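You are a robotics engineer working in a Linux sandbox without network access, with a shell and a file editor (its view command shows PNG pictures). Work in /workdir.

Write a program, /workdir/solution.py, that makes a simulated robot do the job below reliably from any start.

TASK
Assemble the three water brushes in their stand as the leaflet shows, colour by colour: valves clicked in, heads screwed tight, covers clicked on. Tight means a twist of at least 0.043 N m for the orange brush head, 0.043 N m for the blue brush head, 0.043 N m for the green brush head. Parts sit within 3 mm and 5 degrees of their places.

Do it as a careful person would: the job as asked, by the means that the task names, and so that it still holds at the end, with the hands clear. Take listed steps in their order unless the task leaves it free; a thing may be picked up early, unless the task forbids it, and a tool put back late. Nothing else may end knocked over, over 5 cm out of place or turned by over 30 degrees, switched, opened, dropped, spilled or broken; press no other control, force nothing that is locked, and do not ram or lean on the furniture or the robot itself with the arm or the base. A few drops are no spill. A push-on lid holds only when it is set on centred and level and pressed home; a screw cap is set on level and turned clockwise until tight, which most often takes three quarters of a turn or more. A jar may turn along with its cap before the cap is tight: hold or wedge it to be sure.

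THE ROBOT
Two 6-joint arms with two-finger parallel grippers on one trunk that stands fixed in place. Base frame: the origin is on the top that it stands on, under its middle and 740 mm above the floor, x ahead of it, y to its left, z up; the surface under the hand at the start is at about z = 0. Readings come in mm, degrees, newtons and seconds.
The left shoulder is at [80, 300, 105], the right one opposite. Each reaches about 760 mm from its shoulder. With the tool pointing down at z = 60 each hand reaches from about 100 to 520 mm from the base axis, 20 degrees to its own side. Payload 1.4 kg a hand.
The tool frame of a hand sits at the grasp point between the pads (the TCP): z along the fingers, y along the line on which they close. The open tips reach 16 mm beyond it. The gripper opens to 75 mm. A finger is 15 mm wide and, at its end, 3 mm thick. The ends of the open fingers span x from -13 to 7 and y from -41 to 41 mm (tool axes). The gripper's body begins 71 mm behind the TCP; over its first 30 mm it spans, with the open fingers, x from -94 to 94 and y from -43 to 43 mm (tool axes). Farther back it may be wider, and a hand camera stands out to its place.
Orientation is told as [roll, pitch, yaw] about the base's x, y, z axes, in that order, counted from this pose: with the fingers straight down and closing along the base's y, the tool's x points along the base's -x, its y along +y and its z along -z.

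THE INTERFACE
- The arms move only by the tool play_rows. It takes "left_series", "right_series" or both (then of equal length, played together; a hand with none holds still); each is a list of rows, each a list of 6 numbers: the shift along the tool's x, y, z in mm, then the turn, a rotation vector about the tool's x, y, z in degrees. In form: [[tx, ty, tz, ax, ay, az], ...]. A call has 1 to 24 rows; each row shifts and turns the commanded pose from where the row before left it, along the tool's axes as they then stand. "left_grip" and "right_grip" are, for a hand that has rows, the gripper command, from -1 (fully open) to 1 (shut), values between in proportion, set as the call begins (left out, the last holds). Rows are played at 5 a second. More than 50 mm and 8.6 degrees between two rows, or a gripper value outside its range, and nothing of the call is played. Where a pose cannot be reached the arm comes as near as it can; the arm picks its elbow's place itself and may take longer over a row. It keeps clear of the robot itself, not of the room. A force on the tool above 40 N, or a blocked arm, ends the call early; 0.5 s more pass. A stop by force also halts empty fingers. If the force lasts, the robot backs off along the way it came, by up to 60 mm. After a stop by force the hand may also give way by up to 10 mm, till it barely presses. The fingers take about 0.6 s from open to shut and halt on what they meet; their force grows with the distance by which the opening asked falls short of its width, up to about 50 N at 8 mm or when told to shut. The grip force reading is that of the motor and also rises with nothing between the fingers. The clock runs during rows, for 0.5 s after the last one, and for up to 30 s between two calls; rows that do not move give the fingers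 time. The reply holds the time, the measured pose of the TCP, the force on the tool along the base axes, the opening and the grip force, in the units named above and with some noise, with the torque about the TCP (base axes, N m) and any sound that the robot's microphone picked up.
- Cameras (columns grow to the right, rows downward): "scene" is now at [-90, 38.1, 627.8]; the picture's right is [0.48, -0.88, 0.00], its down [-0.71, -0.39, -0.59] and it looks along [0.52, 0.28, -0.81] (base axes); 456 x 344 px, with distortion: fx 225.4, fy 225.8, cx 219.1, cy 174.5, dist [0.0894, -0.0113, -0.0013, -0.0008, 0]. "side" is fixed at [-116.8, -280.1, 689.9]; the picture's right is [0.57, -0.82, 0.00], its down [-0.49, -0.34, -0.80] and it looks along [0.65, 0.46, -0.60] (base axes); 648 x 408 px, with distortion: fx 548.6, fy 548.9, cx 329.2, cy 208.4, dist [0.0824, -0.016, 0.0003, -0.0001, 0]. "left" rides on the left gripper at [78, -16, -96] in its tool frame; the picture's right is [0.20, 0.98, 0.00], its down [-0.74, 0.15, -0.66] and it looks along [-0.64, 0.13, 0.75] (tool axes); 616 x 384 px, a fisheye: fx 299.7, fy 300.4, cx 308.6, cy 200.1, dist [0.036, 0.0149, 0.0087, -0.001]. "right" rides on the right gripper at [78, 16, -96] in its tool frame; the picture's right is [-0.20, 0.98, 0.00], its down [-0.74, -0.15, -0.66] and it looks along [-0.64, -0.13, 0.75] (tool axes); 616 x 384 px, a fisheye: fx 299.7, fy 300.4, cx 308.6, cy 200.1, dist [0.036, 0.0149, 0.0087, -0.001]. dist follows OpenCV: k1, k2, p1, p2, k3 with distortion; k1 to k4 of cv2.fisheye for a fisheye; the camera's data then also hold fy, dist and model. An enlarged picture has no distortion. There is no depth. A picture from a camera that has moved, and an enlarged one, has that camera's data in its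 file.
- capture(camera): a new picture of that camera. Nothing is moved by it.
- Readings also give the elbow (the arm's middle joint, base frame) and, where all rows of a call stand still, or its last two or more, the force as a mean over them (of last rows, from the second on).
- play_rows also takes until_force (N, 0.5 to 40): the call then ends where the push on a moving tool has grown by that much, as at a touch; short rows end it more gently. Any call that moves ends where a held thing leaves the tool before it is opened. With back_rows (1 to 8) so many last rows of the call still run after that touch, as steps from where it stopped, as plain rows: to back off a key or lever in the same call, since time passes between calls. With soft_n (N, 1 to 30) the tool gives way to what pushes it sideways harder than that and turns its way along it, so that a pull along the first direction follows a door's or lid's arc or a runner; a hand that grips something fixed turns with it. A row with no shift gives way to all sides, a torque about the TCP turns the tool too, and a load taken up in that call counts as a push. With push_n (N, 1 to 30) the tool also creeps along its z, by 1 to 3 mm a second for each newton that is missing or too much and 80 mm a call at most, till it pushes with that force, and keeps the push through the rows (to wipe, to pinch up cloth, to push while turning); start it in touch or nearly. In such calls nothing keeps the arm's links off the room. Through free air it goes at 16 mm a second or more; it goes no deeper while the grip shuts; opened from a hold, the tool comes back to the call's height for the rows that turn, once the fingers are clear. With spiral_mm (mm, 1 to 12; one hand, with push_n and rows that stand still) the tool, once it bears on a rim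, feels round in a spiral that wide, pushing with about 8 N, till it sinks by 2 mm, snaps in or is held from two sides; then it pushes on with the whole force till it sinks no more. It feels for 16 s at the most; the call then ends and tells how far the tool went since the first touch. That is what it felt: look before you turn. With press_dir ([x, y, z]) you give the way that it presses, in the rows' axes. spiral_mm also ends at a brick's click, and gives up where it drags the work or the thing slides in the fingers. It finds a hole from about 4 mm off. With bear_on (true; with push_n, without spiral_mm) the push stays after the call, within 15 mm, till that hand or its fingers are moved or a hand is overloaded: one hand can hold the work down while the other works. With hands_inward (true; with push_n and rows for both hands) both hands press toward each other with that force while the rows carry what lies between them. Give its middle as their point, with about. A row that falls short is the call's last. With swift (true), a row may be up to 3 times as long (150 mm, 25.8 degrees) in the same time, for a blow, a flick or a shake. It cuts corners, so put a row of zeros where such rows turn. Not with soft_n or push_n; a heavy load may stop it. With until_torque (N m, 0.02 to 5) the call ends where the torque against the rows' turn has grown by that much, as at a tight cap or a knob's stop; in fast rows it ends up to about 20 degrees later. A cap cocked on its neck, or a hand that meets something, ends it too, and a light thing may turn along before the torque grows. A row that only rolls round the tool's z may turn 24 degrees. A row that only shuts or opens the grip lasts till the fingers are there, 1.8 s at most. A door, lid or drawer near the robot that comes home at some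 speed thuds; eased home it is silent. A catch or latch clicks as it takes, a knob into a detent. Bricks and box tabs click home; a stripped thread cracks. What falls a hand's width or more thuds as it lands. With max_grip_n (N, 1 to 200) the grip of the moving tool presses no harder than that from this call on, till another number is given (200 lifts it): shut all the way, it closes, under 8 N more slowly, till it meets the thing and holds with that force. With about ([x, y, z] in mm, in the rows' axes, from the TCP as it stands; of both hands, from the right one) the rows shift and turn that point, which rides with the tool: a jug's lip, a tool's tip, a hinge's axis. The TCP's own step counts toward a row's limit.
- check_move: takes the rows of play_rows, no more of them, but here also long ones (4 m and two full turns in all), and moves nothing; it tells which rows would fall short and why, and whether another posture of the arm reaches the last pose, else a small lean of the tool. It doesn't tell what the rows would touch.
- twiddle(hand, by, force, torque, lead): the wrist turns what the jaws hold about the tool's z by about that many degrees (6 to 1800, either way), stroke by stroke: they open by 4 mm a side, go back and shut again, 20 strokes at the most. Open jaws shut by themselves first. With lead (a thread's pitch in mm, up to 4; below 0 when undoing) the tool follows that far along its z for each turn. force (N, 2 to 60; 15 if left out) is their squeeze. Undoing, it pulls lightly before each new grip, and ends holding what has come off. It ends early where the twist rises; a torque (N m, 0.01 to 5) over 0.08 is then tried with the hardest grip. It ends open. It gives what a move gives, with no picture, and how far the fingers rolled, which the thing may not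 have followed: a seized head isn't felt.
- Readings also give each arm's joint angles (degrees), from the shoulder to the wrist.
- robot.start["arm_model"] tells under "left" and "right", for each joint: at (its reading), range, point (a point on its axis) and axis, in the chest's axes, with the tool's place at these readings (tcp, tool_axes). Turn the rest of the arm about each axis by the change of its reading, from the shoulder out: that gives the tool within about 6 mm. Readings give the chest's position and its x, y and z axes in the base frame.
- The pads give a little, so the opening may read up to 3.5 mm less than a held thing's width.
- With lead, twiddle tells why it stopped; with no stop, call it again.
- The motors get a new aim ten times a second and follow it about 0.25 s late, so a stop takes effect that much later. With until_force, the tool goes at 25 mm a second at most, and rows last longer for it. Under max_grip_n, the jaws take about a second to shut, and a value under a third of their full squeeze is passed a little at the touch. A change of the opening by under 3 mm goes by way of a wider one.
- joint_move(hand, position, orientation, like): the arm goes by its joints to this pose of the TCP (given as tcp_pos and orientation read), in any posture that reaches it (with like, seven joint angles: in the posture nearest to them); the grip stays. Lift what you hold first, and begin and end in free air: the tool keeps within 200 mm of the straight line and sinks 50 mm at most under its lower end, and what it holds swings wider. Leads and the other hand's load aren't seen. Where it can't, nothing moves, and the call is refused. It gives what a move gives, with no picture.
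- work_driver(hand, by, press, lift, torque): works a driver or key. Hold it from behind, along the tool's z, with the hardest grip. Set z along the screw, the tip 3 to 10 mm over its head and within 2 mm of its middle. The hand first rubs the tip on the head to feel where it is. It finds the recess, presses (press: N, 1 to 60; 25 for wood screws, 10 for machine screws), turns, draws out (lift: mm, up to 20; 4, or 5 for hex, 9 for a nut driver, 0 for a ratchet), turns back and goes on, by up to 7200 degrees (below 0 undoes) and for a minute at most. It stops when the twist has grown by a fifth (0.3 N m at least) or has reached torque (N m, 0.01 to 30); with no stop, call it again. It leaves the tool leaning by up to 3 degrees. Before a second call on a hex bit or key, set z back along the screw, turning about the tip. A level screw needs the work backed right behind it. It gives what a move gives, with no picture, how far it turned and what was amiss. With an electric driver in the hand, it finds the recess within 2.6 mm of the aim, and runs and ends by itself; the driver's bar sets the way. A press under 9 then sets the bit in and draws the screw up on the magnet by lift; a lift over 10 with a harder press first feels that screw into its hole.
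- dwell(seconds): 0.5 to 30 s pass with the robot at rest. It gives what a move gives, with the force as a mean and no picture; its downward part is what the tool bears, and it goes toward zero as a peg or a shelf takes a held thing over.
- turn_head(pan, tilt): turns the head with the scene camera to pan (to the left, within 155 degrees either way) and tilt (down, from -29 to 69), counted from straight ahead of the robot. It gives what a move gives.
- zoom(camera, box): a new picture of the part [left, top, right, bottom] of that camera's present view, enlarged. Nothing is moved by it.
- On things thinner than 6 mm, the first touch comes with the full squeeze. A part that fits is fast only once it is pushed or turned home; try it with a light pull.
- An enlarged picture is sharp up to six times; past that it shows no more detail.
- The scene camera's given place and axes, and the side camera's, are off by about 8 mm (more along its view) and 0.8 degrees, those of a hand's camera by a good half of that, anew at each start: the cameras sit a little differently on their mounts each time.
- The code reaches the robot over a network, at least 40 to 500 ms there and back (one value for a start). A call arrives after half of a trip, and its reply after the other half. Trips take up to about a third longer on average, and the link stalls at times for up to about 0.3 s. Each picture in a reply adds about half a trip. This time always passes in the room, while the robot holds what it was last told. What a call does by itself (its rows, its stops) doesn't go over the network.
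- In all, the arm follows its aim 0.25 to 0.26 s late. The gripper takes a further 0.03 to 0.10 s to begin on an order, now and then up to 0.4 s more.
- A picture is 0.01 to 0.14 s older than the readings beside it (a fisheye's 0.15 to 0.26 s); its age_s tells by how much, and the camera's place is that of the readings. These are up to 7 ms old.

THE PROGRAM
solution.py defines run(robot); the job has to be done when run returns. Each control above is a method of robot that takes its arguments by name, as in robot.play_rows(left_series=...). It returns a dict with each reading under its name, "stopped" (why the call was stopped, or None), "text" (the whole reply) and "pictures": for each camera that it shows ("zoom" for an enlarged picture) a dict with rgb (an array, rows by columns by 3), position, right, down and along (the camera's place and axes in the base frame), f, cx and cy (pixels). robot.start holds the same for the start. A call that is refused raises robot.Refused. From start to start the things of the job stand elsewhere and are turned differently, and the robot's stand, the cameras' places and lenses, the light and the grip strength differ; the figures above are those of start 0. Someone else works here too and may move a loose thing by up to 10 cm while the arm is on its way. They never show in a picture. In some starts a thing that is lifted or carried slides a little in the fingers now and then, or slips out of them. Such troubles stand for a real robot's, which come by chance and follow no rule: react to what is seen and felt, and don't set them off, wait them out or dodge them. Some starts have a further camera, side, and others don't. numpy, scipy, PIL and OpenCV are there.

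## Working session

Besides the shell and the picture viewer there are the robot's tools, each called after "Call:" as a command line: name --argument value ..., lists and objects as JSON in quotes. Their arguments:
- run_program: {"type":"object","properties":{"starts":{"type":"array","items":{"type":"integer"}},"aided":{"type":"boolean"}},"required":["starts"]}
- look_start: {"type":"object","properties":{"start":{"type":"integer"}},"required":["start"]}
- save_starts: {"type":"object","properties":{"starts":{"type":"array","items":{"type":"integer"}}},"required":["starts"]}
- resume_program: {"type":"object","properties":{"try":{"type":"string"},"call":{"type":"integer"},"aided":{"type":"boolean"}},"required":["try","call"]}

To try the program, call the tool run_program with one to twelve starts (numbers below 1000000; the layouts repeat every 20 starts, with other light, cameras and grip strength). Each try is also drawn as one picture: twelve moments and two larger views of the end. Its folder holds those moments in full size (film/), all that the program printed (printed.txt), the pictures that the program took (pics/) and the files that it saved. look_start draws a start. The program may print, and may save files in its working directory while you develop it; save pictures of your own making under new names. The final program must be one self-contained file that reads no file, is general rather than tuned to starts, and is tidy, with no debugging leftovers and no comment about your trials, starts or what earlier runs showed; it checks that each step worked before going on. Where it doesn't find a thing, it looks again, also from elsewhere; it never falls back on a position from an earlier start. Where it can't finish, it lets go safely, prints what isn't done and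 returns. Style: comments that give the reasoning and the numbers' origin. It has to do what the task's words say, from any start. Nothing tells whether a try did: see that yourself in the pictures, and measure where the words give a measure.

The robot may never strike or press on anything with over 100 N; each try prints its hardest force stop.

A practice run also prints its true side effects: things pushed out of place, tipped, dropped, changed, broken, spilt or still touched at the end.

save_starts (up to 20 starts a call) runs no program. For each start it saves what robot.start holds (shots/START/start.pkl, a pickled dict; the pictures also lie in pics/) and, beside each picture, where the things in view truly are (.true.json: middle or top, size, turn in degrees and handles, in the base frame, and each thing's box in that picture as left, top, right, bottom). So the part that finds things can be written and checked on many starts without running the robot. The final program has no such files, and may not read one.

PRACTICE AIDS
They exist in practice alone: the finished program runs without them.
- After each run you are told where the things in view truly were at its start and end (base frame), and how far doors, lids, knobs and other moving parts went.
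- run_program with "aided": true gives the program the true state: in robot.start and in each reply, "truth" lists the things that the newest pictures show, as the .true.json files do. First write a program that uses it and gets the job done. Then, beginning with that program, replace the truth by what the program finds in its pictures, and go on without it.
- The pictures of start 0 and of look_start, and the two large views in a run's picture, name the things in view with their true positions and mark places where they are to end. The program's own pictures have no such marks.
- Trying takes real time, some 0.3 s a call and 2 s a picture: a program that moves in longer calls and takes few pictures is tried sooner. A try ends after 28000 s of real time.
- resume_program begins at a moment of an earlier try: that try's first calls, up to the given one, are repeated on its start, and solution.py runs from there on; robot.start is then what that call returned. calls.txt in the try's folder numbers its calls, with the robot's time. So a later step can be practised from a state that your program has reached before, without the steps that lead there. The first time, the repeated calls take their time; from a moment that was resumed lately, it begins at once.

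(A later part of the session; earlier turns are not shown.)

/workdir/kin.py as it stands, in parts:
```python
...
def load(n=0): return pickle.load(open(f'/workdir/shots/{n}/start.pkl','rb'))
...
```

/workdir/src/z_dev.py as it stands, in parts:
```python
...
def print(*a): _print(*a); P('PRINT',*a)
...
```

```bash
cd /workdir && cat src/h_find.py src/i_eyes.py src/z_dev.py x13.py dev.py
```

```text
# ---------------------------------------------------------------- finding things by colour and shape

def colour_masks(view):
    """For each colour of the kit, the pixels that have it. Ratios of channels don't change with the light."""
    red, green, blue = np.log(cv2.GaussianBlur(view.pixels, (0, 0), 0.7) + 10).transpose(2, 0, 1)

    def beyond_surroundings(ratio):
        coarse = median_filter(cv2.resize(ratio, (24, 24), interpolation=cv2.INTER_AREA), 9, mode="reflect")
        return ratio - cv2.resize(coarse, tuple(view.size))

    # Wood is orange too, so orange has to be redder than its surroundings, or, where bright
    # light has clipped the red, far less blue.
    redder = (beyond_surroundings(red - green) > 0.2) & (red - green > 0.3) & (red - blue > 0.7)
    purer = (beyond_surroundings(red - blue) > 0.3) & (red - green > 0.15) & (red - blue > 1.05)
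    return {"orange": redder | purer, "blue": blue - np.maximum(red, green) > 0.2,
            "green": green - np.maximum(red, blue) > 0.13}


def blobs(view, level):
    """Each patch of a kit colour that could lie at this height: (colour, its pixels, its place)."""
    found = []
    for colour, mask in colour_masks(view).items():
        mask = cv2.morphologyEx(mask.astype(np.uint8), cv2.MORPH_OPEN, np.ones((2, 2)))
        # Print and the white band split a barrel's colour by up to 5 mm, seen from as near as 170 mm.
        bridge = cv2.getStructuringElement(cv2.MORPH_ELLIPSE, (int(view.focal[0] / 68) * 2 + 1,) * 2)
        count, labels = cv2.connectedComponents(cv2.morphologyEx(mask, cv2.MORPH_CLOSE, bridge))
        for label in range(1, count):
            hull = cv2.convexHull(cv2.findNonZero(np.uint8(labels == label)))
            pixels = cv2.findNonZero(cv2.fillConvexPoly(np.zeros_like(mask, np.uint8), hull, 1))[:, 0]
            at = view.on_level(pixels.mean(0), level)
            distance, rays = np.linalg.norm(at - view.eye), view.ray(hull[:, 0])
            area = np.linalg.norm(np.cross(rays, np.roll(rays, 1, 0)).sum(0)) / 2 * distance ** 2
            # From a valve's end to twice a cover's side, in square mm. The right half of the table
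            # is left out: the leaflet there shows drawings of the same things.
            if distance < 650 and at[1] > -10 and 15 < area < 1800:
                found.append((colour, pixels, at))
    return found


def find_stand(view, level):
    """A Fit of the stand, or None. Two of its labels, long patches in line, give the guess."""
    labels, guesses = [], []
    for colour, pixels, at in blobs(view, level):
        labels.append((colour, at, view.on_level(pixels, level)))
    for (colour, a, outline_a), (other, b, outline_b) in itertools.permutations(labels, 2):
        way, holes = unit(b - a), np.linalg.norm(b - a) / Stand.PITCH
        axes = np.c_[way, np.cross(UP, way), UP]
        sizes = np.array([np.ptp(outline @ axes, axis=0) for outline in (outline_a, outline_b)])
        if colour != other and sizes[:, 0].max() > 18 and sizes[:, 1].max() < 15:
            for middle in {1: (-0.5, 0.5), 2: (0,)}.get(round(holes), ()):
                guesses.append(frame((a + b) / 2 + axes @ [middle * Stand.PITCH, -Stand.LABEL, 0], axes))
    fits = [Fit(view, STAND, guess, spread_of([6, 6, 12], 3)) for guess in guesses[:40]]
    return max((fit for fit in fits if fit.support > 0.7), key=lambda fit: fit.support, default=None)


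def read_labels(sightings):
    """Which hole belongs to which colour, by the labels as all (view, stand pose) pairs show them."""
    votes = np.zeros((3, 3))
    for view, pose in sightings:
        masks, labels = colour_masks(view), place(pose, Stand.HOLES + [0, Stand.LABEL, 0])
        for k in np.flatnonzero(view.shows(labels)):
            column, row = view.project(labels[k]).round().astype(int)
            votes[k] += [masks[colour][row, column] for colour in COLOURS]
    if sorted(votes.argmax(1)) != [0, 1, 2] or votes.max(1).min() == 0:
        raise Trouble("the stand's labels can't be read")
    return {COLOURS[colour]: hole for colour, hole in zip(votes.argmax(1), Stand.HOLES)}


def overlap(view, pixels, pose, paint):
    """How well a coloured stretch of a part at this pose covers just these pixels, from 0 to 1."""
    around = np.linspace(0, 2 * np.pi, 12, endpoint=False)
    rims = [[paint[2] * np.cos(t), paint[2] * np.sin(t), h] for h in paint[:2] for t in around]
    corner = pixels.min(0)
    hull = cv2.convexHull((view.project(place(pose, rims)) - corner).round().astype(np.int32))
    covered = cv2.fillConvexPoly(np.zeros(np.ptp(pixels, axis=0)[::-1] + 1, np.uint8), hull, 1)
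    shared = covered[pixels[:, 1] - corner[1], pixels[:, 0] - corner[0]].sum()
    return shared / max(len(pixels) + cv2.contourArea(hull) - shared, len(pixels))


def recognise(view, room, thing, pixels):
    """The best (score, Fit) for these coloured pixels being this thing, standing or lying."""
    low, high, radius = thing.kind.paint
    lying = [(turn([0, 0, yaw])[:, 0], thing.kind.paint) for yaw in range(0, 360, 15)]
    # A standing valve's lower half is in its strip.
    standing = [] if thing.kind is BARREL else [(UP, (12 if thing.kind is VALVE else low, high, radius))]
    guesses = []
    for axis, paint in standing + lying:
        middle = (paint[0] + paint[1]) / 2
        centre = view.on_level(pixels.mean(0), room.floor + (middle if axis is UP else radius + 3))
        pose = along(centre - middle * axis, axis)
        guesses.append((overlap(view, pixels, pose, paint), axis is UP, pose, paint))
    ranked = sorted(guesses[len(standing):], key=lambda guess: -guess[0])
    opposite = max((g for g in ranked if g[2][:3, 2] @ ranked[0][2][:3, 2] < -0.9), key=lambda guess: guess[0])
    best = 0.0, None
    for share, upright, pose, paint in guesses[:len(standing)] + [ranked[0], opposite]:
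        if share > 0.42:
            # What lies may lie in a cradle, on the board or beside it: that shifts it along the sight line.
            sight = np.r_[unit(pose[:3, 3] - view.eye) * (2 if upright else 6), 0, 0, 0]
            spread = spread_of([3, 3, 1], 0.5 if upright else [2, 2, 7], lever=pose[:3, 2] * (paint[0] + paint[1]) / 2)
            fit = Fit(view, thing.shape, pose, spread + np.outer(sight, sight), veil(room, thing, pose))
            if place(fit.pose, paint[1] * UP)[2] - radius > room.floor - 14:  # the table is 9 mm below the board
                best = max(best, (fit.support * np.sqrt(overlap(view, pixels, fit.pose, paint)), fit), key=lambda b: b[0])
    return best


def has_colour(view, thing, pose):
    """Whether the thing's own colour shows on it at this pose more than the other two."""
    points = place(pose, np.linspace(*thing.kind.paint[:2], 24)[:, None] * UP)
    columns, rows = view.project(points[view.shows(points)]).round().astype(int).T
    counts = {colour: mask[rows, columns].sum() for colour, mask in colour_masks(view).items()}
    return counts[thing.colour] >= max(counts.values())


def stands(pose):
    return pose[2, 2] > 0.9


def veil(room, thing, pose, also=()):
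    """A test of which points of a thing at about this pose can't be seen."""
    hidden = room.hiding([thing], also)
    if thing.kind is VALVE and stands(pose):
        return lambda points, eye: hidden(points, eye) | (points[:, 2] < pose[2, 3] + 12)
    return hidden


# ---------------------------------------------------------------- looking round

TALLEST = 70.0  # no loose part stands higher above the board
# Where to look, spread over the left arm's half of the table: x, y, and from which side (1 is left).
LOOKOUTS = [(x, y, side) for y, side in ((180, 1), (260, -1), (80, 1)) for x in (480, 330, 220, 680)]
# Views of the stand that set each joint quite differently: heading (from the arm's bearing),
# pitch, roll and distance.
CALIBRATION = [(6, 66, 0, 240), (-39, 60, 0, 230), (56, 58, 0, 230), (-64, 45, 180, 260),
               (-59, 58, 0, 220), (16, 45, 0, 250), (-14, 55, 45, 230), (11, 50, -50, 240)]


class Scout:
    """Finds the stand and the parts with the hand's camera, which is the one that can get close."""

    def __init__(self, hand, room):
        self.hand, self.arm, self.room = hand, hand.arm, room

    def sight(self, axes):
        """The way the camera sees past the fingertips, 18 degrees below the picture's middle."""
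        return axes @ self.arm.camera()[:3, :3] @ turn([18, 0, 0]) @ UP

    def go_and_see(self, target, stances):
        """A wide view of the target from the first (tool axes, distance) that is safe, or None."""
        balls, floor = self.hand.balls(), self.room.floor + TALLEST
        for axes, distance in stances:
            pose = frame(target - distance * self.sight(axes) - axes @ self.arm.camera()[:3, 3], axes)
            q, placed = self.arm.reach(pose, 4), carried(pose, balls)
            if q is not None and min(self.room.clearance(placed, floor=floor), self.arm.clearance(q, placed)) > 25:
                path = route(self.arm, self.room, self.hand.q, q, balls, floor, 22)
                if path is not None:
                    self.hand.follow(path)
                    return self.hand.look()
        return None

    def views(self, lookouts):
        """Wide views of these places, each from as steeply above as the wrist allows."""
        for x, y, side in lookouts:
            target = np.array([x, y, self.room.floor + 20])
            stances = [(tool_axes(self.arm.bearing(target) - side * heading, pitch, roll), distance)
                       for heading in (0, 20, 40, 60) for pitch in (80, 70, 60, 50)
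                       for roll in (0, 90, -90, 180) for distance in (265, 320)]
            view = self.go_and_see(target, sorted(stances, key=lambda stance: round(self.sight(stance[0])[2], 1)))
            if view is not None:
                yield view

    def find_stand(self):
        for view in self.views(LOOKOUTS):
            fit = find_stand(view, self.room.floor + Stand.HEIGHT)
            if fit is not None:
                self.room.set_stand(fit.pose)
                return view, fit
        raise Trouble("the stand is nowhere to be seen")

    def calibrate(self):
        """Finds the stand, and from views all round it the arm's errors and the holes' colours."""
        seat_camera(self.hand)
        view, fit = self.find_stand()
        sightings, seen = [(self.hand.q, view.pose, fit)], [(view, fit.pose)]
        self.room.set_stand(calibrate(self.arm, sightings, self.room.stand))
        for heading, pitch, roll, distance in CALIBRATION:
            middle = self.room.stand[:3, 3]
            axes = tool_axes(self.arm.bearing(middle) + heading, pitch, roll)
            view = self.go_and_see(middle, [(axes, distance), (axes, distance + 30)])
            fit = view and Fit(view, STAND, self.room.stand, spread_of(12, 3))
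            if fit and fit.support > 0.75:
                sightings.append((self.hand.q, view.pose, fit))
                seen.append((view, fit.pose))
                self.room.set_stand(calibrate(self.arm, sightings, self.room.stand))
        if len(sightings) < 5:
            raise Trouble("the stand was seen from too few sides to calibrate the arm")
        self.room.holes = read_labels(seen)

    def known(self, view, colour, pixels):
        """Whether these pixels belong to a label of the stand or to a thing whose place is known."""
        ray = view.ray(pixels.mean(0))
        points = [self.room.hole(colour) + self.room.stand[:3, :3] @ [0, Stand.LABEL + 4, z] for z in (0, -15)]
        for thing in self.room.things.values():
            if thing.colour == colour and thing.pose is not None:
                points += [place(thing.pose, h * UP) for h in np.linspace(*thing.kind.paint[:2], 5)]
        return np.linalg.norm(np.cross(np.array(points) - view.eye, ray), axis=1).min() < 11

    def identify(self, view):
        """Notes each lost thing that this enlarged view shows, those in front first."""
        for colour, pixels, _ in sorted(blobs(view, self.room.floor + 15), key=lambda b: np.linalg.norm(b[2] - view.eye)):
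            cut_off = pixels.min() == 0 or (pixels.max(0) == view.size - 1).any()
            if not cut_off and not self.known(view, colour, pixels):
                trials = [(*recognise(view, self.room, self.room.things[colour, kind], pixels), kind) for kind in KINDS]
                # A barrel's coloured stretch would pass for a cover, but never a cover for a whole barrel.
                score, fit, kind = max(trials, key=lambda trial: trial[0] * (1.3 if trial[2] is BARREL else 1))
                if score > 0.6 and self.room.things[colour, kind] in self.room.lost():
                    self.room.things[colour, kind].pose = fit.pose

    def find_parts(self, first=()):
        """Looks for the lost things, first at these places, till they are all found."""
        for wide in self.views(list(first) + LOOKOUTS):
            looked_at = []
            for colour, pixels, at in blobs(wide, self.room.floor + 15):
                wanted = any(thing.colour == colour for thing in self.room.lost())
                if wanted and not self.known(wide, colour, pixels) and all(np.linalg.norm(at - a) > 25 for a in looked_at):
                    looked_at.append(at)
                    self.identify(self.hand.zoom(at[None], 80))
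            if not self.room.lost():
                return


import pickle,base64,copy,time,sys
np.set_printoptions(precision=2,suppress=True,linewidth=200)
LOG=open('log.txt','w')
_print=print
def P(*a): _print(*a,file=LOG,flush=True)
KEEP=[]; PICS=open('pics.pkl','wb')
_note=Hand.note
def note(s,r):
    _note(s,r)
    extra=[l for l in r['text'].split('\n') if l and not l.startswith(('time_s','left_','right_','chest','head pan','left joints allow'))]
    P('   .',getattr(s.robot,'n',0),r['time_s'],r.get('stopped') or '',s.pose[:3,3].round(1),'lead',(s.aim[:3,3]-np.array(r['left_tcp_pos'])).round(0) if hasattr(s,'aim') else '','F',r['left_contact_force'],'g',r['left_opening'],' | '.join(extra)[:300])
Hand.note=note
SHAPES=dict({'STAND':STAND},**{k.name.upper()+'.shape':k.shape for k in KINDS},**{f'HEADS[{c!r}]':h for c,h in HEADS.items()})
def flush():
    while KEEP: pickle.dump(KEEP.pop(0),PICS)
    PICS.flush()
_view=Hand.view; COUNT=[0]
def view(s,picture):
    v=_view(s,picture); flush(); v.id=COUNT[0]; COUNT[0]+=1
    f=sys._getframe(2)
    v.rec=dict(jpg=cv2.imencode('.jpg',v.rgb,[1,93])[1],focal=v.focal,centre=v.centre,fisheye=v.fisheye,q=s.q,opening=s.opening,pose=v.pose,tool=v.tool,tag=f.f_code.co_name,items=[],floor=ROOM[0].floor,stand=ROOM[0].stand)
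    KEEP.append(v.rec); P('pic',v.id,v.rec['tag']); return v
Hand.view=view
_fit=Fit.__init__
def fit(s,view,shape,guess,*a,**k):
    _fit(s,view,shape,guess,*a,**k); name=next((n for n,x in SHAPES.items() if x is shape),None); who=sys._getframe(1).f_code.co_name
    if name and hasattr(view,'rec') and (who not in('recognise','<listcomp>') or s.support>.7):
        view.rec['items'].append((name,s.pose)); view.rec['tag']+=f' {s.support:.2f}'
        P('   fit',who,name,f'{s.support:.2f}','at',s.pose[:3,3].round(1),'axis',s.pose[:3,2],'moved',(s.pose[:3,3]-guess[:3,3]).round(1))
Fit.__init__=fit
ROOM=[None]; _room=Room.__init__
def room(s): _room(s); ROOM[0]=s
Room.__init__=room
class Counted:
    def __init__(s,r): s.r=r; s.n=0; s.start=r.start; s.Refused=r.Refused
    def __getattr__(s,k):
        def f(**a):
            s.n+=1; r=getattr(s.r,k)(**a)
            if r.get('time_s',0)>LIMIT or time.time()-T0>REAL: raise SystemExit('dev time limit')
            return r
        return f

LIMIT=2600; REAL=4200; T0=time.time(); RESUME=None; CK={}; STOP_AFTER=None
def print(*a): _print(*a); P('PRINT',*a)
def traced(cls,name,show=True):
    f=getattr(cls,name)
    def g(s,*a,**k):
        P('>>',name,*[str(x) if isinstance(x,Thing) else np.round(x,1) if isinstance(x,(float,tuple)) else '' for x in a])
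        r=f(s,*a,**k)
        if r is not None and not isinstance(r,Fit) and np.size(r)<8: P('<<',name,np.round(np.array(r,float),2))
        return r
    setattr(cls,name,g)
for n in ('picking','turning'): traced(Planner,n)
for n in ('see_miss','see_gap','pick','set_on','push_home','screw','back_off','put_back','foot_height'): traced(Job,n)
_sa=Job.see_held
def see_held(s,t,v):
    old=s.hold; r=_sa(s,t,v); d=np.linalg.norm(s.hold[:3,3]-old[:3,3]); a=angle(s.hold[:3,2],old[:3,2])
    P('   hold',s.hold[:3,3].round(1),'ang',round(np.degrees(np.arctan2(s.hold[0,2],-s.hold[2,2])),1),'SLIP %.1f mm %.1f deg'%(d,a) if d>2.5 or a>3 else ''); return r
Job.see_held=see_held
def truth(job):
    T=job.robot.capture(camera='side').get('truth') if job.robot.start.get('truth') else None
    return {x['name']:x for x in T or []}
_regrip=Job.regrip
def regrip(s,t,*a):
    T=truth(s); b,h=T.get(t.colour+' brush barrel'),T.get(t.colour+' brush head')
    if b and h: P('REL',t.colour,(h['yaw']-b['yaw']+180)%360-180,'barrel',b['yaw'],b['tilt'],h['foot_top_z'])
    _regrip(s,t,*a)
Job.regrip=regrip
_mount=Job.mount
def mount(job,thing):
    hand,room=job.hand,job.room; name=f'{thing.colour}_{thing.kind.name}'
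    st=dict(hand.robot.start); st['pictures']={}; fi=dict(hand.first); fi['pictures']={'left':dict(fi['pictures']['left'],rgb=None)}
    CK[name]=copy.deepcopy(dict(n=hand.robot.n,start=st,first=fi,arm=hand.arm.__dict__,hand={a:(b if a!='reply' else {x:y for x,y in b.items() if x!='pictures'}) for a,b in hand.__dict__.items() if a not in('robot','arm','first')},
        stand=room.stand,holes=room.holes,things={(c,k.name):{a:b for a,b in t.__dict__.items() if a not in('shape','kind')} for (c,k),t in room.things.items()}))
    pickle.dump(CK,open('ckpt.pkl','wb')); P('CHECKPOINT',name,hand.robot.n,'t',hand.reply['time_s'],'cpu',round(time.process_time()),'real',round(time.time()-T0))
    _mount(job,thing)
    if name==STOP_AFTER: raise Trouble('dev stop')
Job.mount=mount
_run=run; _job=Job.__init__
def run(robot):
    robot=Counted(robot)
    if RESUME:
        c=pickle.loads(base64.b64decode(RESUME)); c['first']['pictures']['left']['rgb']=np.zeros((384,616,3),np.uint8); robot.start=c['start']; robot.n=c['n']; robot.capture=robot.dwell=lambda **k:c['first']
        def init(job,r):
            _job(job,r); del robot.capture,robot.dwell; job.hand.arm.__dict__.update(c['arm']); job.hand.__dict__.update(c['hand']); job.room.stand=c['stand']; job.room.holes=c['holes']
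            for (col,k),t in job.room.things.items(): t.__dict__.update(c['things'][col,k.name])
            job.scout.calibrate=lambda:None
            fp=job.scout.find_parts; job.scout.find_parts=lambda first=(): fp(first) if first else None
        Job.__init__=init
    try: _run(robot)
    except SystemExit as e: print(e)
    except Exception as e:
        import traceback; P(traceback.format_exc()); print('CRASH',repr(e))
    finally: flush(); P('END calls',robot.n,'pics',COUNT,'cpu',round(time.process_time()),'real',round(time.time()-T0))

import os,re
SEED=int(re.search(r'start(\d+)',os.getcwd())[1]) if re.search(r'start(\d+)',os.getcwd()) else 0
LIMIT=1250; REAL=2400
def rows_of(hand,foot,seq):
    aims=[]
    for goal,f in seq:
        q=hand.angles(goal); aims.append(hand.aim_for(hand.arm.pressing(q,foot,np.array(f,float))))
    hand.play(hand.spaced(aims,45))
def trial(job,thing,heading,strategy):
    hand,kind,top=job.hand,thing.kind,entry(job.room,thing)
    stop,inside,F={BARREL:(0,-3,1.5),VALVE:(70.6,69.5,2.5),HEAD:(74.3,72,2.5)}[kind]
    t0=hand.reply['time_s']
    for hop in range(4):
        hand.arrive(job.standing_at(thing,top+3.5,heading),job.hold[:3,3],(0.6,1.5),2,aside=5)
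        miss,foot=job.see_miss(thing,1.5),job.hold[:3,3]
        if np.hypot(*miss[:2])<kind.fit and miss[2]<6: break
    hand.goal,hand.lead=hand.pose,gap(hand.aim,read_pose(hand.reply))
    goal=job.standing_at(thing,stop-1,heading)
    def state():
        p=place(hand.pose,foot)-job.room.hole(thing.colour); p[2]+=0.3*hand.force
        return p
    hand.press(foot,(goal,0,int((miss[2]+top-stop+1)/1.5)+1),(goal,0,2)); trace=[state()]
    hand.press(foot,(goal,F,3)); trace.append(state())
    b=hand.arm.bearing(job.room.hole(thing.colour)); u=lambda a: turn([0,0,b+a])[:,0]
    centre=place(goal,foot); done=0 if trace[-1][2]<inside else None
    for level in (1,2,3):
        if done is not None: break
        if strategy=='star':
            L=F*0.4+0.7*level
            seq=[(goal,L*s*u(a+20*level)-F*UP) for a in (0,60,120) for s in (.6,1,.6,0,-.6,-1,-.6,0)]
        elif strategy=='circle':
            seq=[(shifted(goal,(1+2*level-2+2*k/21)*u(k*45)),-F*UP) for k in range(22)]+[(goal,-F*UP)]*2
        elif strategy=='cone':
            seq=[(frame(centre,turn(2*level*min(1,(k+1)/3,(23-k)/3)*u(k*36)))@frame(-centre)@goal,-F*UP) for k in range(24)]
        elif strategy=='line':
            seq=[(shifted(goal,(2+2*level)*s*u(a+20*level)),-F*UP) for a in (0,60,120) for s in (.6,1,.6,0,-.6,-1,-.6,0)]
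        elif strategy=='force':
            hand.press(foot,(goal,F+2*level,4)); seq=None
        if seq: rows_of(hand,foot,seq)
        trace.append(state())
        if trace[-1][2]<inside: done=level
    P('TRIAL',kind.name,strategy,done,'hops',hop+1,'miss',miss.round(1),*[t.round(1) for t in trace],'t',round(hand.reply['time_s']-t0))
    hand.press(foot,(job.standing_at(thing,job.foot_height(thing),heading),0,3),(job.standing_at(thing,top+6,heading),0,8))
    return done
def set_on(job,thing):
    hand,kind,top=job.hand,thing.kind,entry(job.room,thing)
    heading=job.planner.placing(thing,job.hold)[1]
    job.travel(job.standing_at(thing,top+20,heading),thing); job.see_miss(thing,3)
    S=['star','circle','cone','line']+(['force'] if kind is VALVE else [])
    for k in range(7): trial(job,thing,heading,S[(k+SEED)%len(S)])
    if kind is HEAD: raise SystemExit('done')
    _press=hand.press
    for k in range(8):
        class In(Exception): pass
        def press(point,*st,**o):
            if len(st)==2 and st[1][2]==8 and job.foot_height(thing)<(-3 if kind is BARREL else 69.5): raise In()
            return _press(point,*st,**o)
        hand.press=press
        try: trial(job,thing,heading,S[(k+SEED+3)%len(S)])
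        except In:
            del hand.press
            hand.press(job.hold[:3,3],(job.standing_at(thing,kind.rest,heading),3.5,3+int((top-kind.rest)/3)))
            thing.state='set'; job.room.set_stand(job.room.stand); return
        del hand.press
    raise SystemExit('not in')
Job.set_on=set_on
def work(job):
    job.scout.calibrate(); job.scout.find_parts(); P('LOST',[str(t) for t in job.room.lost()])
    for kind in KINDS[:3]:
        t=job.room.things[COLOURS[SEED%3],kind]; job.mount(t)
        if t.state!='fast': return
Job.work=work
"offline helpers"
import glob,pickle,numpy as np,cv2
np.set_printoptions(precision=2,suppress=True,linewidth=200)
for f in sorted(glob.glob('/workdir/src/[a-y]_*.py')): exec(compile(open(f).read(),f,'exec'))
from kin import load
from mont import mont,rundir
def oldview(c,arm): return View(c,arm,np.array(c['r']['left_joint angles'])[JOINTS],c['r']['left_opening'])
def draw(v,items,scale=1,hidden=None,mask=False):
    im=np.ascontiguousarray(v.rgb[:,:,::-1])
    if mask: im=im.copy(); im[cv2.morphologyEx(v.hand,cv2.MORPH_GRADIENT,np.ones((3,3)))>0]=(255,255,0)
    im=cv2.resize(im,None,fx=scale,fy=scale,interpolation=cv2.INTER_CUBIC)
    for k,(sh,pose) in enumerate(items):
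        P,T,ok=sh.outline(pose,v.eye); ok=ok&v.shows(P)
        if hidden: ok&=~hidden(P,v.eye)
        for u in v.project(P[ok]): cv2.circle(im,tuple(np.round(((u+.5)*scale-.5)*16).astype(int)),14,[(255,0,255),(0,255,255),(0,0,255)][k%3],-1,cv2.LINE_AA,4)
    return np.ascontiguousarray(im[::-1,::-1])
def kept(n,st='*'):
    d=glob.glob(f'/workdir/runs/{int(n):03d}_start{st}')[0]; out=[]
    with open(d+'/pics.pkl','rb') as f:
        try:
            while True: out.append(pickle.load(f))
        except (EOFError,pickle.UnpicklingError): pass
    return out
def view_of(d):
    pic=dict(rgb=cv2.imdecode(d['jpg'],1),f=d['focal'][0],fy=d['focal'][1],cx=d['centre'][0],cy=d['centre'][1])
    if d['fisheye'] is not None: pic.update(model='fisheye',dist=d['fisheye'])
    return View(pic,d['pose'],d['tool'],d['opening'])
def show(K,idx,cols=4,size=(440,440),path='/workdir/v/a.png'):
    if isinstance(K,tuple): K=kept(*K)
    idx=[i%len(K) for i in idx]
    mont([draw(view_of(K[i]),[(eval(n),p) for n,p in K[i]['items']]) for i in idx],cols,size,path,labels=[f"{i} {K[i]['tag']}" for i in idx])
```

```bash
cd /workdir && ls runs | tail -12; for s in 3 9; do echo "=== $s"; grep -n "CHECKPOINT" runs/047_start$s/log.txt | head -1; awk '/CHECKPOINT/{f=1} f' runs/047_start$s/log.txt | cut -c1-190 | head -60; done
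```

```text
045_start7
045_start8
045_start9
046_start1
047_start2
047_start3
047_start4
047_start5
047_start6
047_start7
047_start8
047_start9
=== 3
94:CHECKPOINT orange_barrel 47 t 128.0 cpu 17 real 117
CHECKPOINT orange_barrel 47 t 128.0 cpu 17 real 117
>> pick orange barrel
>> picking orange barrel
<< picking [-24.  48.   0.]
   . 48 131.7  [606.1 215.3 152.9] lead [0. 0. 0.] F [0.3, -0.9, 0.9] g 29.4 
   . 49 137.3  [654.9 197.2  71.9] lead [ 3. -0. -2.] F [-2.8, 1.2, -0.2] g 29.4 
   . 50 138.8  [664.8 192.4  63.2] lead [ 0.  0. -2.] F [-3.3, 0.2, -1.6] g 29.4 
pic 20 see_loose
   fit see_loose BARREL.shape 0.94 at [767.4 188.7  20.4] axis [-1.  0.  0.] moved [-0.7  0.1  2.6]
   . 52 142.8  [662.5 193.2  37.3] lead [ 2. -0.  4.] F [0.9, -1.6, 0.0] g 29.4 
   . 53 146.9  [663.9 192.6  41.8] lead [2. 0. 3.] F [1.0, -0.9, 0.8] g 29.4 
pic 21 see_loose
   fit see_loose BARREL.shape 0.91 at [766.9 188.8  21.4] axis [-1.  0.  0.] moved [-0.5  0.1  1. ]
   . 55 150.9  [663.  192.8  31.4] lead [2. 0. 3.] F [-1.6, 0.6, 0.5] g 29.4 
pic 22 see_loose
   fit see_loose BARREL.shape 0.88 at [767.  188.5  21. ] axis [-1.  0.  0.] moved [ 0.1 -0.3 -0.4]
   . 57 155.3  [664.3 192.7  31.3] lead [ 1. -0.  3.] F [2.2, -0.1, -0.1] g 29.7 
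pic 23 see_loose
   fit see_loose BARREL.shape 0.89 at [766.8 188.1  21.1] axis [-1.  0.  0.] moved [-0.2 -0.4  0.1]
   . 59 157.9  [664.7 193.5  31.8] lead [ 1. -1.  3.] F [0.1, -0.8, -0.7] g 17.0 
PRINT orange barrel: the fingers stand at 17 mm, not on it
>> back_off orange barrel 
   . 60 159.0  [664.7 193.6  31.7] lead [ 2. -0.  4.] F [0.9, -0.2, 0.2] g 16.7 
   . 61 160.3  [664.1 192.3  32.9] lead [2. 1. 3.] F [-1.3, 0.1, -0.3] g 28.9 
   . 62 162.6  [665.4 191.7  95.1] lead [ 0.  0. -3.] F [-1.5, -0.3, -0.9] g 28.9 
>> pick orange barrel
>> picking orange barrel
<< picking [21. 45.  0.]
   . 63 164.5  [665.4 191.7  95.2] lead [ 0.  0. -3.] F [-3.4, 0.2, -0.6] g 28.9 
   . 64 168.6  [664.  186.9  66.5] lead [ 0. -2. -0.] F [-7.2, 1.2, -0.7] g 28.9 
pic 24 see_loose
   fit see_loose BARREL.shape 0.89 at [768.5 187.4  21. ] axis [-1.    0.01  0.  ] moved [ 1.7 -0.7 -0.1]
   . 66 172.9  [664.5 184.6  45.1] lead [ 2. -1.  0.] F [-0.2, -0.1, -0.2] g 28.9 
   . 67 176.6  [665.1 184.4  40.4] lead [ 1. -1.  2.] F [2.6, -0.4, 0.0] g 28.9 
pic 25 see_loose
   fit see_loose BARREL.shape 0.87 at [768.5 187.   21.6] axis [-1.    0.01  0.  ] moved [-0.  -0.4  0.5]
   . 69 180.4  [665.7 183.9  30.6] lead [ 0. -0.  1.] F [1.0, -0.2, 0.0] g 28.9 
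   . 70 184.3  [664.2 184.2  29.9] lead [1. 0. 2.] F [2.3, -0.5, -0.3] g 28.9 
   . 71 188.2  [664.5 184.   33.6] lead [ 1.  0. -2.] F [0.7, -0.5, 0.1] g 28.9 
   . 72 192.1  [664.3 184.3  30.4] lead [ 1.  0. -0.] F [0.2, -0.4, 0.3] g 28.9 
pic 26 see_loose
   fit see_loose BARREL.shape 0.89 at [768.5 188.3  21.3] axis [-1.    0.01 -0.  ] moved [ 0.1  1.3 -0.3]
   . 74 196.4  [664.3 185.3  30.2] lead [ 1.  0. -0.] F [-1.3, 0.3, -0.5] g 28.9 
pic 27 see_loose
   fit see_loose BARREL.shape 0.89 at [769.  189.6  21.8] axis [-1.    0.01 -0.  ] moved [0.5 1.4 0.5]
   . 76 200.7  [664.2 185.4  27. ] lead [2. 1. 3.] F [-4.5, 1.4, 0.1] g 28.9 
   . 77 204.8  [665.1 186.4  31. ] lead [2. 1. 3.] F [6.6, -2.9, 1.2] g 28.9 
   . 78 206.9  [666.4 185.9  34.1] lead [ 0.  2. -0.] F [-2.6, 0.7, -0.5] g 15.7 
   . 79 208.9  [670.5 180.   65. ] lead [-2.  7. -4.] F [-1.0, 0.3, 0.4] g 13.8 
   . 80 210.4  [672.1 169.5  64.5] lead [-4. 18. -4.] F [-0.5, -1.9, -0.7] g 9.7 
   . 81 211.7  [673.9 168.5  86.8] lead [-0.  2. -3.] F [-2.5, 0.8, -0.4] g 9.7 
pic 28 pick
PRINT orange barrel: the fingers stand at 10 mm, not on it
>> back_off orange barrel 
   . 83 213.1  [673.5 168.7  86.8] lead [1. 1. 3.] F [-0.8, -0.4, -0.4] g 9.7 
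   . 84 215.5  [674.5 166.9 133.2] lead [0. 3. 1.] F [6.0, -1.6, 0.6] g 9.7 
>> put_back orange barrel
   . 85 218.2  [670.2 183.4  57.1] lead [-2.  4. -4.] F [-7.9, 3.1, -1.0] g 9.7 
   . 86 221.6  [674.4 183.6  54.1] lead [ -6.   3. -15.] F [5.7, -1.8, 3.2] g 9.7 
   . 87 225.3  [672.4 183.7  47.7] lead [-11.   5. -25.] F [1.1, -1.0, 3.2] g 9.7 
=== 9
85:CHECKPOINT orange_barrel 40 t 98.3 cpu 15 real 102
CHECKPOINT orange_barrel 40 t 98.3 cpu 15 real 102
>> pick orange barrel
>> picking orange barrel
<< picking [-24.  45.   0.]
   . 41 102.7  [173.1 184.8 161.4] lead [-0.  2.  0.] F [0.1, 0.3, -0.5] g 28.9 
   . 42 108.3  [525.6 148.7 167.2] lead [ 3. -2. -1.] F [-5.4, 0.8, -2.8] g 28.9 
   . 43 111.4  [682.  192.9  57.5] lead [ 2. -1. -2.] F [6.5, -0.3, 1.5] g 28.9 
pic 20 see_loose
   fit see_loose BARREL.shape 0.50 at [797.  180.6  14.7] axis [-1.    0.05  0.04] moved [ 9.6 -6.8  3.1]
PRINT orange barrel: it is not seen where it was
>> back_off orange barrel 
   . 45 113.1  [681.5 195.4  54.9] lead [ 1. -1.  2.] F [1.0, 0.1, -0.3] g 28.9 
   . 46 114.2  [681.5 195.4  54.8] lead [ 1. -1.  2.] F [0.6, -0.3, 0.0] g 28.9 
   . 47 116.5  [683.5 197.6 110.5] lead [-2. -2. -4.] F [6.9, -0.8, 0.7] g 28.9 
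   . 48 118.0  [680.9 194.7 104.8] lead [1. 1. 1.] F [-8.8, 1.0, -2.6] g 74.5 
   . 49 123.7  [665.7 250.7 155.1] lead [-1. -2.  3.] F [6.5, -0.5, 1.9] g 74.5 
   . 50 125.2  [663.1 253.5 162.6] lead [-0. -2.  3.] F [1.9, 1.5, 0.4] g 74.5 
pic 21 go_and_see
pic 22 find_parts
   fit recognise BARREL.shape 0.87 at [795.2 185.7  20.5] axis [-1.    0.02  0.02] moved [-2.9  2.8  4.5]
   fit recognise COVER.shape 0.74 at [710.2 169.8  -1.8] axis [ 1.   -0.01 -0.  ] moved [  7.4 -13.9 -18.8]
   fit recognise COVER.shape 0.82 at [765.9 169.2  -2. ] axis [-1.    0.04  0.05] moved [ 15.2 -14.4 -19. ]
>> pick orange barrel
>> picking orange barrel
<< picking [-24.  42.   0.]
   . 53 128.7  [662.1 253.3 162.8] lead [ 1. -2.  3.] F [1.4, -0.5, 0.8] g 29.5 
   . 54 134.5  [687.1 202.9  75.6] lead [ 1. -1. -4.] F [-9.0, 0.4, -2.0] g 29.5 
   . 55 136.1  [690.6 194.5  67.1] lead [ 1. -2. -4.] F [-5.0, 0.3, -1.1] g 29.5 
pic 23 see_loose
   fit see_loose BARREL.shape 0.94 at [797.8 188.2  20.7] axis [-1.  0. -0.] moved [2.6 2.5 0.2]
   . 57 140.3  [692.5 194.6  46. ] lead [ 1. -2. -5.] F [-0.5, 0.3, 0.1] g 29.5 
   . 58 143.9  [693.5 193.5  40.4] lead [ 1. -2. -5.] F [-0.6, 1.0, 1.4] g 29.5 
pic 24 see_loose
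   fit see_loose BARREL.shape 0.88 at [797.  186.9  20.5] axis [-1.  0. -0.] moved [-0.8 -1.4 -0.2]
   . 60 147.9  [693.3 192.6  29.7] lead [ 1. -2. -5.] F [0.1, 0.3, 0.5] g 29.5 
   . 61 151.8  [693.3 191.8  28.9] lead [ 1. -2. -5.] F [-0.1, 0.1, 0.1] g 29.5 
pic 25 see_loose
   fit see_loose BARREL.shape 0.90 at [796.2 185.7  20.2] axis [-1.  0. -0.] moved [-0.8 -1.2 -0.3]
   . 63 156.2  [693.5 190.8  29.5] lead [-1. -2. -6.] F [1.2, -0.2, 0.2] g 29.5 
   . 64 160.1  [692.8 191.7  28.2] lead [-1. -3. -5.] F [-1.7, 1.3, -0.3] g 29.5 
   . 65 164.0  [692.8 191.9  30. ] lead [-1. -4. -7.] F [5.6, -0.4, 1.2] g 29.5 
   . 66 167.9  [691.5 191.8  31.1] lead [-0. -5. -9.] F [2.8, -0.8, 1.6] g 29.5 
   . 67 171.8  [692.3 189.4  32.1] lead [ -1.  -3. -11.] F [-1.2, 0.8, 3.2] g 29.4 
pic 26 see_loose
   fit see_loose BARREL.shape 0.90 at [796.  185.5  20.1] axis [-1.    0.01 -0.  ] moved [-0.2 -0.2 -0.2]
   . 69 176.2  [691.7 189.9  31.6] lead [ -0.  -3. -13.] F [-0.5, 0.1, 5.5] g 29.4 
   . 70 180.0  [692.8 190.6  32.4] lead [ -1.  -3. -16.] F [-2.5, 0.6, 4.3] g 29.4 
   . 71 183.9  [691.5 190.7  31.5] lead [ -0.  -3. -18.] F [-2.2, 0.0, 6.0] g 29.4 
   . 72 187.8  [691.7 190.8  31.4] lead [ -0.  -3. -19.] F [-4.3, 0.8, 4.7] g 29.4 
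   . 73 191.6  [692.9 190.   32.3] lead [ -1.  -3. -22.] F [-2.3, -0.2, 5.9] g 29.4 
   . 74 193.7  [693.8 191.4  31.7] lead [ -2.  -4. -21.] F [-2.6, 0.1, 4.1] g 16.6 
   . 75 195.2  [694.8 192.1  33.1] lead [-2. -4.  2.] F [-0.8, 0.4, -0.3] g 16.5 
   . 76 196.3  [694.8 191.9  33.5] lead [-2. -4.  2.] F [-0.7, 0.2, 0.6] g 15.6 
   . 77 197.6  [695.4 192.3  34.5] lead [-1. -3. -6.] F [-4.4, -1.1, -0.1] g 15.1 
pic 27 pick
   fit see_held BARREL.shape 0.96 at [799.  185.7  20.3] axis [-1.    0.03  0.01] moved [1.1 2.8 0.2]
   hold [-57.2  30.9  82.3] ang 42.1 SLIP 3.0 mm 2.2 deg
   . 79 200.2 stopped in row 5 (left hand): the held thing left the tool; the commanded pose is now the measured one [694.6 198.3  56.9] lead [-86. -26.  58.] F [0.8, -0.3, 1.0] g 0.0 stoppe
PRINT orange barrel: the arm stopped (stopped in row 5 (left hand): the held thing left the tool; the commanded pose is now the measured one)
>> back_off orange barrel 
```

```bash
cd /workdir && ls shots | tr '\n' ' '; python - <<'E'
import json,glob
for s in sorted(glob.glob('shots/*'),key=lambda s:int(s.split('/')[1])):
    out={}
    for f in glob.glob(s+'/**/*.true.json',recursive=True):
        d=json.load(open(f)); 
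        for t in (d if isinstance(d,list) else d.get('things',d.get('truth',[]))):
            out[t['name']]=t
    if s.endswith('/0'): print(out.keys()); print(out.get('orange brush barrel'))
    b=out.get('orange brush barrel'); st=[v for k,v in out.items() if 'stand' in k]
    print(s,b and (b.get('middle') or b.get('pos') or b.get('center')),b and b.get('yaw'),[ (x.get('middle') or x.get('top'),x.get('yaw')) for x in st])
E
```

```text
0 1 10 11 12 13 14 15 16 17 18 19 2 3 4 5 6 7 8 9 dict_keys(['orange brush barrel', 'blue brush barrel', 'green brush barrel', 'orange brush valve', 'orange brush head', 'orange bristle cover', 'blue brush valve', 'blue brush head', 'blue bristle cover', 'green brush valve', 'green brush head', 'green bristle cover', 'water brush stand', 'brush project board', 'water brush leaflet'])
{'name': 'orange brush barrel', 'centre': [721.0, 189.0, 22.0], 'size': [15.0, 15.0, 104.0], 'yaw': 90.0, 'tilt': 90, 'foot_top_z': [14.0, 31.0], 'box': [194, 307, 207, 337]}
shots/0 None 90.0 [(None, 180.0)]
shots/1 None 90.0 [(None, 180.0)]
shots/2 None 90.0 [(None, 180.0)]
shots/3 None 90.0 [(None, 180.0)]
shots/4 None 90.0 [(None, 180.0)]
shots/5 None 90.0 [(None, 180.0)]
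shots/6 None 90.0 [(None, 180.0)]
shots/7 None 90.0 [(None, 180.0)]
shots/8 None 90.0 [(None, 180.0)]
shots/9 None 90.0 [(None, 180.0)]
shots/10 None 90.0 [(None, 180.0)]
shots/11 None 90.0 [(None, 180.0)]
shots/12 None 90.0 [(None, 180.0)]
shots/13 None 90.0 [(None, 180.0)]
shots/14 None 90.0 [(None, 180.0)]
shots/15 None 90.0 [(None, 180.0)]
shots/16 None 90.0 [(None, 180.0)]
shots/17 None 90.0 [(None, 180.0)]
shots/18 None 90.0 [(None, 180.0)]
shots/19 None 90.0 [(None, 180.0)]
```

```bash
cd /workdir && python - <<'E'
import json,glob
for s in sorted(glob.glob('shots/*'),key=lambda s:int(s.split('/')[1])):
    out={}
    for f in glob.glob(s+'/**/*.true.json',recursive=True):
        d=json.load(open(f)); 
        for t in (d if isinstance(d,list) else d.get('things',d.get('truth',[]))):
            out[t['name']]=t
    b=out.get('orange brush barrel'); st=out.get('water brush stand')
    print(s,b['centre'],st['centre'],end='; ')
E
echo; for d in runs/047_*; do echo $d; grep -m3 "fit see_loose BARREL" $d/log.txt | tail -1; grep "calibrate\|go_and_see" -c $d/log.txt; python - <<E
import pickle,numpy as np
np.set_printoptions(precision=2,suppress=True,linewidth=200)
c=pickle.load(open('$d/ckpt.pkl','rb')); k=list(c)[0]; c=c[k]
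print(c['stand'][:3,3],c['arm']['errors'], c['things']['orange','barrel']['pose'][:3,3] if c['things']['orange','barrel']['pose'] is not None else None)
E
done
```

```text
shots/0 [721.0, 189.0, 22.0] [485.0, 180.0, 29.0]; shots/1 [721.0, 189.0, 22.0] [485.0, 180.0, 29.0]; shots/2 [721.0, 189.0, 22.0] [485.0, 180.0, 29.0]; shots/3 [721.0, 189.0, 22.0] [485.0, 180.0, 29.0]; shots/4 [721.0, 189.0, 22.0] [485.0, 180.0, 29.0]; shots/5 [721.0, 189.0, 22.0] [485.0, 180.0, 29.0]; shots/6 [721.0, 189.0, 22.0] [485.0, 180.0, 29.0]; shots/7 [721.0, 189.0, 22.0] [485.0, 180.0, 29.0]; shots/8 [721.0, 189.0, 22.0] [485.0, 180.0, 29.0]; shots/9 [721.0, 189.0, 22.0] [485.0, 180.0, 29.0]; shots/10 [721.0, 189.0, 22.0] [485.0, 180.0, 29.0]; shots/11 [721.0, 189.0, 22.0] [485.0, 180.0, 29.0]; shots/12 [721.0, 189.0, 22.0] [485.0, 180.0, 29.0]; shots/13 [721.0, 189.0, 22.0] [485.0, 180.0, 29.0]; shots/14 [721.0, 189.0, 22.0] [485.0, 180.0, 29.0]; shots/15 [721.0, 189.0, 22.0] [485.0, 180.0, 29.0]; shots/16 [721.0, 189.0, 22.0] [485.0, 180.0, 29.0]; shots/17 [721.0, 189.0, 22.0] [485.0, 180.0, 29.0]; shots/18 [721.0, 189.0, 22.0] [485.0, 180.0, 29.0]; shots/19 [721.0, 189.0, 22.0] [485.0, 180.0, 29.0]; 
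runs/047_start2
   fit see_loose BARREL.shape 0.92 at [767.7 246.7  22.9] axis [-1.   -0.01 -0.  ] moved [-0.2 -0.   0.2]
21
[480.3  176.28  48.  ] [-0.   -0.26 -0.26  0.95 -0.75  2.05  0.02  0.11 -1.49 -2.84  0.33  0.18 -0.1  -0.28] [769.77 186.51  21.03]
runs/047_start3
   fit see_loose BARREL.shape 0.88 at [767.  188.5  21. ] axis [-1.  0.  0.] moved [ 0.1 -0.3 -0.4]
22
[479.69 178.99  47.68] [-0.   -0.39 -0.27  0.88 -0.45 -1.38  0.03  0.12  1.59 -0.13 -0.65 -0.14  0.14 -0.34] [768.08 188.57  17.86]
runs/047_start4
   fit see_loose BARREL.shape 0.92 at [777.9 135.5  20.7] axis [-1.   -0.01 -0.  ] moved [-0.4 -1.7 -1.3]
25
[490.3  183.81  46.99] [-0.   -0.43 -0.36 -1.08  1.81  0.97  0.02  0.11  0.16 -0.35  0.02 -0.12 -0.29 -0.46] [778.52 195.    17.18]
runs/047_start5
   fit see_loose BARREL.shape 0.93 at [771.6 253.4  18.3] axis [-1.   -0.01 -0.  ] moved [ 0.1 -0.  -0.3]
21
[484.61 181.4   44.8 ] [-0.   -0.18 -0.35 -0.28  0.35 -1.78  0.03  0.16  3.2  -4.4  -0.34  0.   -0.43 -0.18] [773.05 192.18  15.39]
runs/047_start6
   fit see_loose BARREL.shape 0.81 at [766.9 193.7  25.4] axis [-1.   -0.01 -0.  ] moved [-0.2  0.7  0.2]
21
[478.64 182.56  49.25] [-0.   -0.39 -0.4   1.59  0.78 -1.14  0.01  0.13  5.03 -0.75 -4.85 -0.29 -0.16 -0.43] [766.5  193.62  21.29]
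runs/047_start7
   fit see_loose BARREL.shape 0.94 at [764.6 136.2  21.7] axis [-1.   -0.02 -0.  ] moved [-0.1  0.1 -0.4]
21
[475.61 183.47  47.72] [-0.   -0.37 -0.24  2.4   1.41  3.14  0.03  0.14 -2.94  1.54  2.76 -0.38  0.24 -0.3 ] [764.9  197.49  18.22]
runs/047_start8
   fit see_loose BARREL.shape 0.92 at [777.1 264.5  18.3] axis [-1.   -0.02 -0.  ] moved [-0.2 -0.6 -0.2]
21
[490.91 188.79  43.61] [-0.   -0.24 -0.11 -1.51  3.19  0.1   0.02  0.16  0.8  -2.3   6.23  0.14 -0.08  0.33] [776.47 202.92  11.82]
runs/047_start9
   fit see_loose BARREL.shape 0.88 at [797.  186.9  20.5] axis [-1.  0. -0.] moved [-0.8 -1.4 -0.2]
67
[505.71 177.97  45.49] [-0.   -0.52 -0.26 -4.97  1.19  6.9   0.02  0.12  1.3   2.23 -5.51 -0.1  -0.28 -0.1 ] [787.43 187.33  11.54]
```

```bash
cd /workdir && ls runs/047_start9 runs/047_start9/* | head -30; sed -n 58,64p runs/047_start9/calls.txt | cut -c1-300; sed -n 1,84p runs/047_start9/log.txt | grep -v "^pic\|recognise" | cut -c1-170 | head -50
```

```text
runs/047_start9/calls.txt
runs/047_start9/ckpt.pkl
runs/047_start9/film.png
runs/047_start9/log.txt
runs/047_start9/pics.pkl
runs/047_start9/printed.txt
runs/047_start9/solution.py

runs/047_start9:
calls.txt
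ckpt.pkl
film
film.png
log.txt
pics
pics.pkl
printed.txt
solution.py

runs/047_start9/film:
00_0s.png
01_32s.png
02_62s.png
03_91s.png
04_124s.png
05_160s.png
06_205s.png
07_269s.png
08_344s.png
09_413s.png
58 143.9 s play_rows
59 144.1 s zoom
60 147.9 s play_rows
61 151.8 s play_rows
62 152.0 s zoom
63 156.2 s play_rows
64 160.1 s play_rows
   . 2 1.1  [392.5 296.1 124.8] lead  F [-0.1, -0.1, 0.4] g 75.0 
   . 4 7.5  [441.4 225.7 149.6] lead [ 2. -1.  1.] F [-0.6, 0.0, -0.6] g 75.0 
   . 5 10.8  [479.9 209.4 169.8] lead [1. 0. 1.] F [-0.5, -0.7, 0.5] g 75.0 
   fit find_stand STAND 0.26 at [537.  194.3  45.8] axis [-0.    0.01  1.  ] moved [ 2.7  0.2 -4.2]
   fit find_stand STAND 0.48 at [476.  216.2   9.1] axis [-0.03  0.01  1.  ] moved [  6.2  14.3 -40.9]
   fit find_stand STAND 0.44 at [472.9 215.4  23.9] axis [0.03 0.04 1.  ] moved [  2.7  13.4 -26.1]
   fit find_stand STAND 0.29 at [406.5 150.6  46.8] axis [0.02 0.01 1.  ] moved [ 4.1  1.1 -3.2]
   fit find_stand STAND 1.00 at [467.1 171.1  38.5] axis [0.07 0.   1.  ] moved [  1.1   0.  -11.5]
   fit find_stand STAND 0.65 at [531.4 163.4  35.8] axis [ 0.02 -0.01  1.  ] moved [  0.8   0.1 -14.2]
   fit find_stand STAND 0.32 at [398.4 179.2  33. ] axis [-0.04 -0.03  1.  ] moved [  5.1  -0.  -17. ]
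   fit find_stand STAND 0.45 at [470.9 215.9  20.5] axis [0.03 0.06 1.  ] moved [ -1.   14.3 -29.5]
   fit find_stand STAND 0.43 at [420.9 222.7  14.3] axis [-0.01  0.01  1.  ] moved [ 13.5  13.  -35.7]
   fit find_stand STAND 0.53 at [402.9 178.5  37.6] axis [-0.05  0.02  1.  ] moved [  0.7 -28.6 -12.4]
   fit find_stand STAND 0.46 at [338.2 184.3  45.6] axis [0.03 0.02 1.  ] moved [-1.2  0.7 -4.4]
   fit find_stand STAND 0.40 at [264.3 188.9  59.8] axis [-0.05  0.01  1.  ] moved [-5.4  0.2  9.8]
   fit find_stand STAND 0.48 at [338.4 184.3  47.6] axis [ 0.06 -0.    1.  ] moved [ 4.   3.  -2.4]
   fit find_stand STAND 1.00 at [467.1 171.1  38.5] axis [ 0.07 -0.    1.  ] moved [  0.7  -0.1 -11.5]
   fit find_stand STAND 0.69 at [402.8 178.9  43.3] axis [ 0.07 -0.02  1.  ] moved [-0.7 -0.1 -6.7]
   fit find_stand STAND 1.00 at [467.1 171.1  38.5] axis [0.07 0.   1.  ] moved [ -0.9   0.3 -11.5]
   fit find_stand STAND 0.37 at [342.  219.5  47.8] axis [ 0.06 -0.01  1.  ] moved [ 0.4  5.  -2.2]
   fit find_stand STAND 0.69 at [402.8 178.9  43.3] axis [ 0.07 -0.02  1.  ] moved [ 3.   2.6 -6.7]
   fit find_stand STAND 0.38 at [340.9 219.7  46. ] axis [ 0.07 -0.    1.  ] moved [ 3.1  7.6 -4. ]
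   fit find_stand STAND 0.43 at [263.3 221.3  53.9] axis [-0.03  0.03  1.  ] moved [-10.    1.8   3.9]
   . 7 17.7  [431.7 175.5 147. ] lead [ 0. -1.  2.] F [0.3, -0.6, 0.6] g 75.0 
   . 8 20.3  [424.7 176.2 143.9] lead [ 0. -0.  2.] F [2.6, -0.6, 0.8] g 75.0 
   fit calibrate STAND 1.00 at [488.3 180.   36.1] axis [ 0.05 -0.06  1.  ] moved [ 4.  10.  -6.1]
   . 10 26.0  [466.5 222.9 132.6] lead [ 0.  0. -0.] F [-1.9, 0.1, -1.7] g 75.0 
   fit calibrate STAND 0.97 at [509.8 177.1  40.9] axis [-0.02  0.    1.  ] moved [ 2.7  2.3 -1. ]
   . 12 32.2  [444.  170.3 128.3] lead [-0. -1. -1.] F [0.6, 1.1, 0.5] g 75.0 
   . 13 35.8  [457.3 133.  132.2] lead [-0. -0. -1.] F [-1.9, 1.2, -0.7] g 75.0 
   fit calibrate STAND 1.00 at [504.5 178.9  44.7] axis [ 0.01 -0.01  1.  ] moved [ 0.2 -0.   1.4]
   . 15 42.1  [445.9 188.4 123. ] lead [1. 1. 1.] F [-5.5, 1.9, -2.2] g 75.0 
   . 16 47.6  [485.5 232.8 128.7] lead [ 1. -0. -0.] F [1.7, 0.4, 1.6] g 75.0 
   fit calibrate STAND 0.97 at [505.8 178.6  45.4] axis [-0.  0.  1.] moved [ 0.5  0.6 -0.4]
   . 18 53.8  [418.9 185.6 123.8] lead [ 0. -1.  1.] F [0.1, 0.7, -0.1] g 75.0 
   . 19 56.0  [402.4 171.4 123.8] lead [-0. -0.  1.] F [3.3, -2.4, 1.1] g 75.0 
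   fit calibrate STAND 1.00 at [503.7 178.1  44.7] axis [0. 0. 1.] moved [-1.2 -0.2 -1.7]
   . 21 62.4  [420.9 227.3 142. ] lead [ 0. -0.  1.] F [-0.6, -0.2, -0.1] g 75.0 
   . 22 64.1  [425.3 233.8 147.5] lead [ 2. -1.  1.] F [-0.6, -0.5, -0.1] g 75.0 
   fit calibrate STAND 0.99 at [505.7 179.2  45.5] axis [0. 0. 1.] moved [ 0.6  1.  -1.2]
   . 24 70.4  [394.6 196.9 139.3] lead [-0. -0.  0.] F [1.2, 0.1, 0.4] g 75.0 
   . 25 74.9  [401.9 161.3 151.1] lead [0. 0. 0.] F [0.4, 0.1, 0.6] g 75.0 
   fit calibrate STAND 1.00 at [505.5 178.3  45.6] axis [ 0.   -0.01  1.  ] moved [ 0.1  0.1 -0.1]
   . 27 80.7  [444.4 245.6 149.3] lead [ 0. -0. -0.] F [-0.6, -0.4, -1.1] g 75.0 
   . 34 90.5  [276.  251.6 202.4] lead [-2. -1. -1.] F [1.3, -0.4, -0.4] g 75.0 
   . 38 98.3  [173.1 184.5 161. ] lead [-0.  2.  1.] F [0.3, 0.2, -0.6] g 75.0 
LOST []
```

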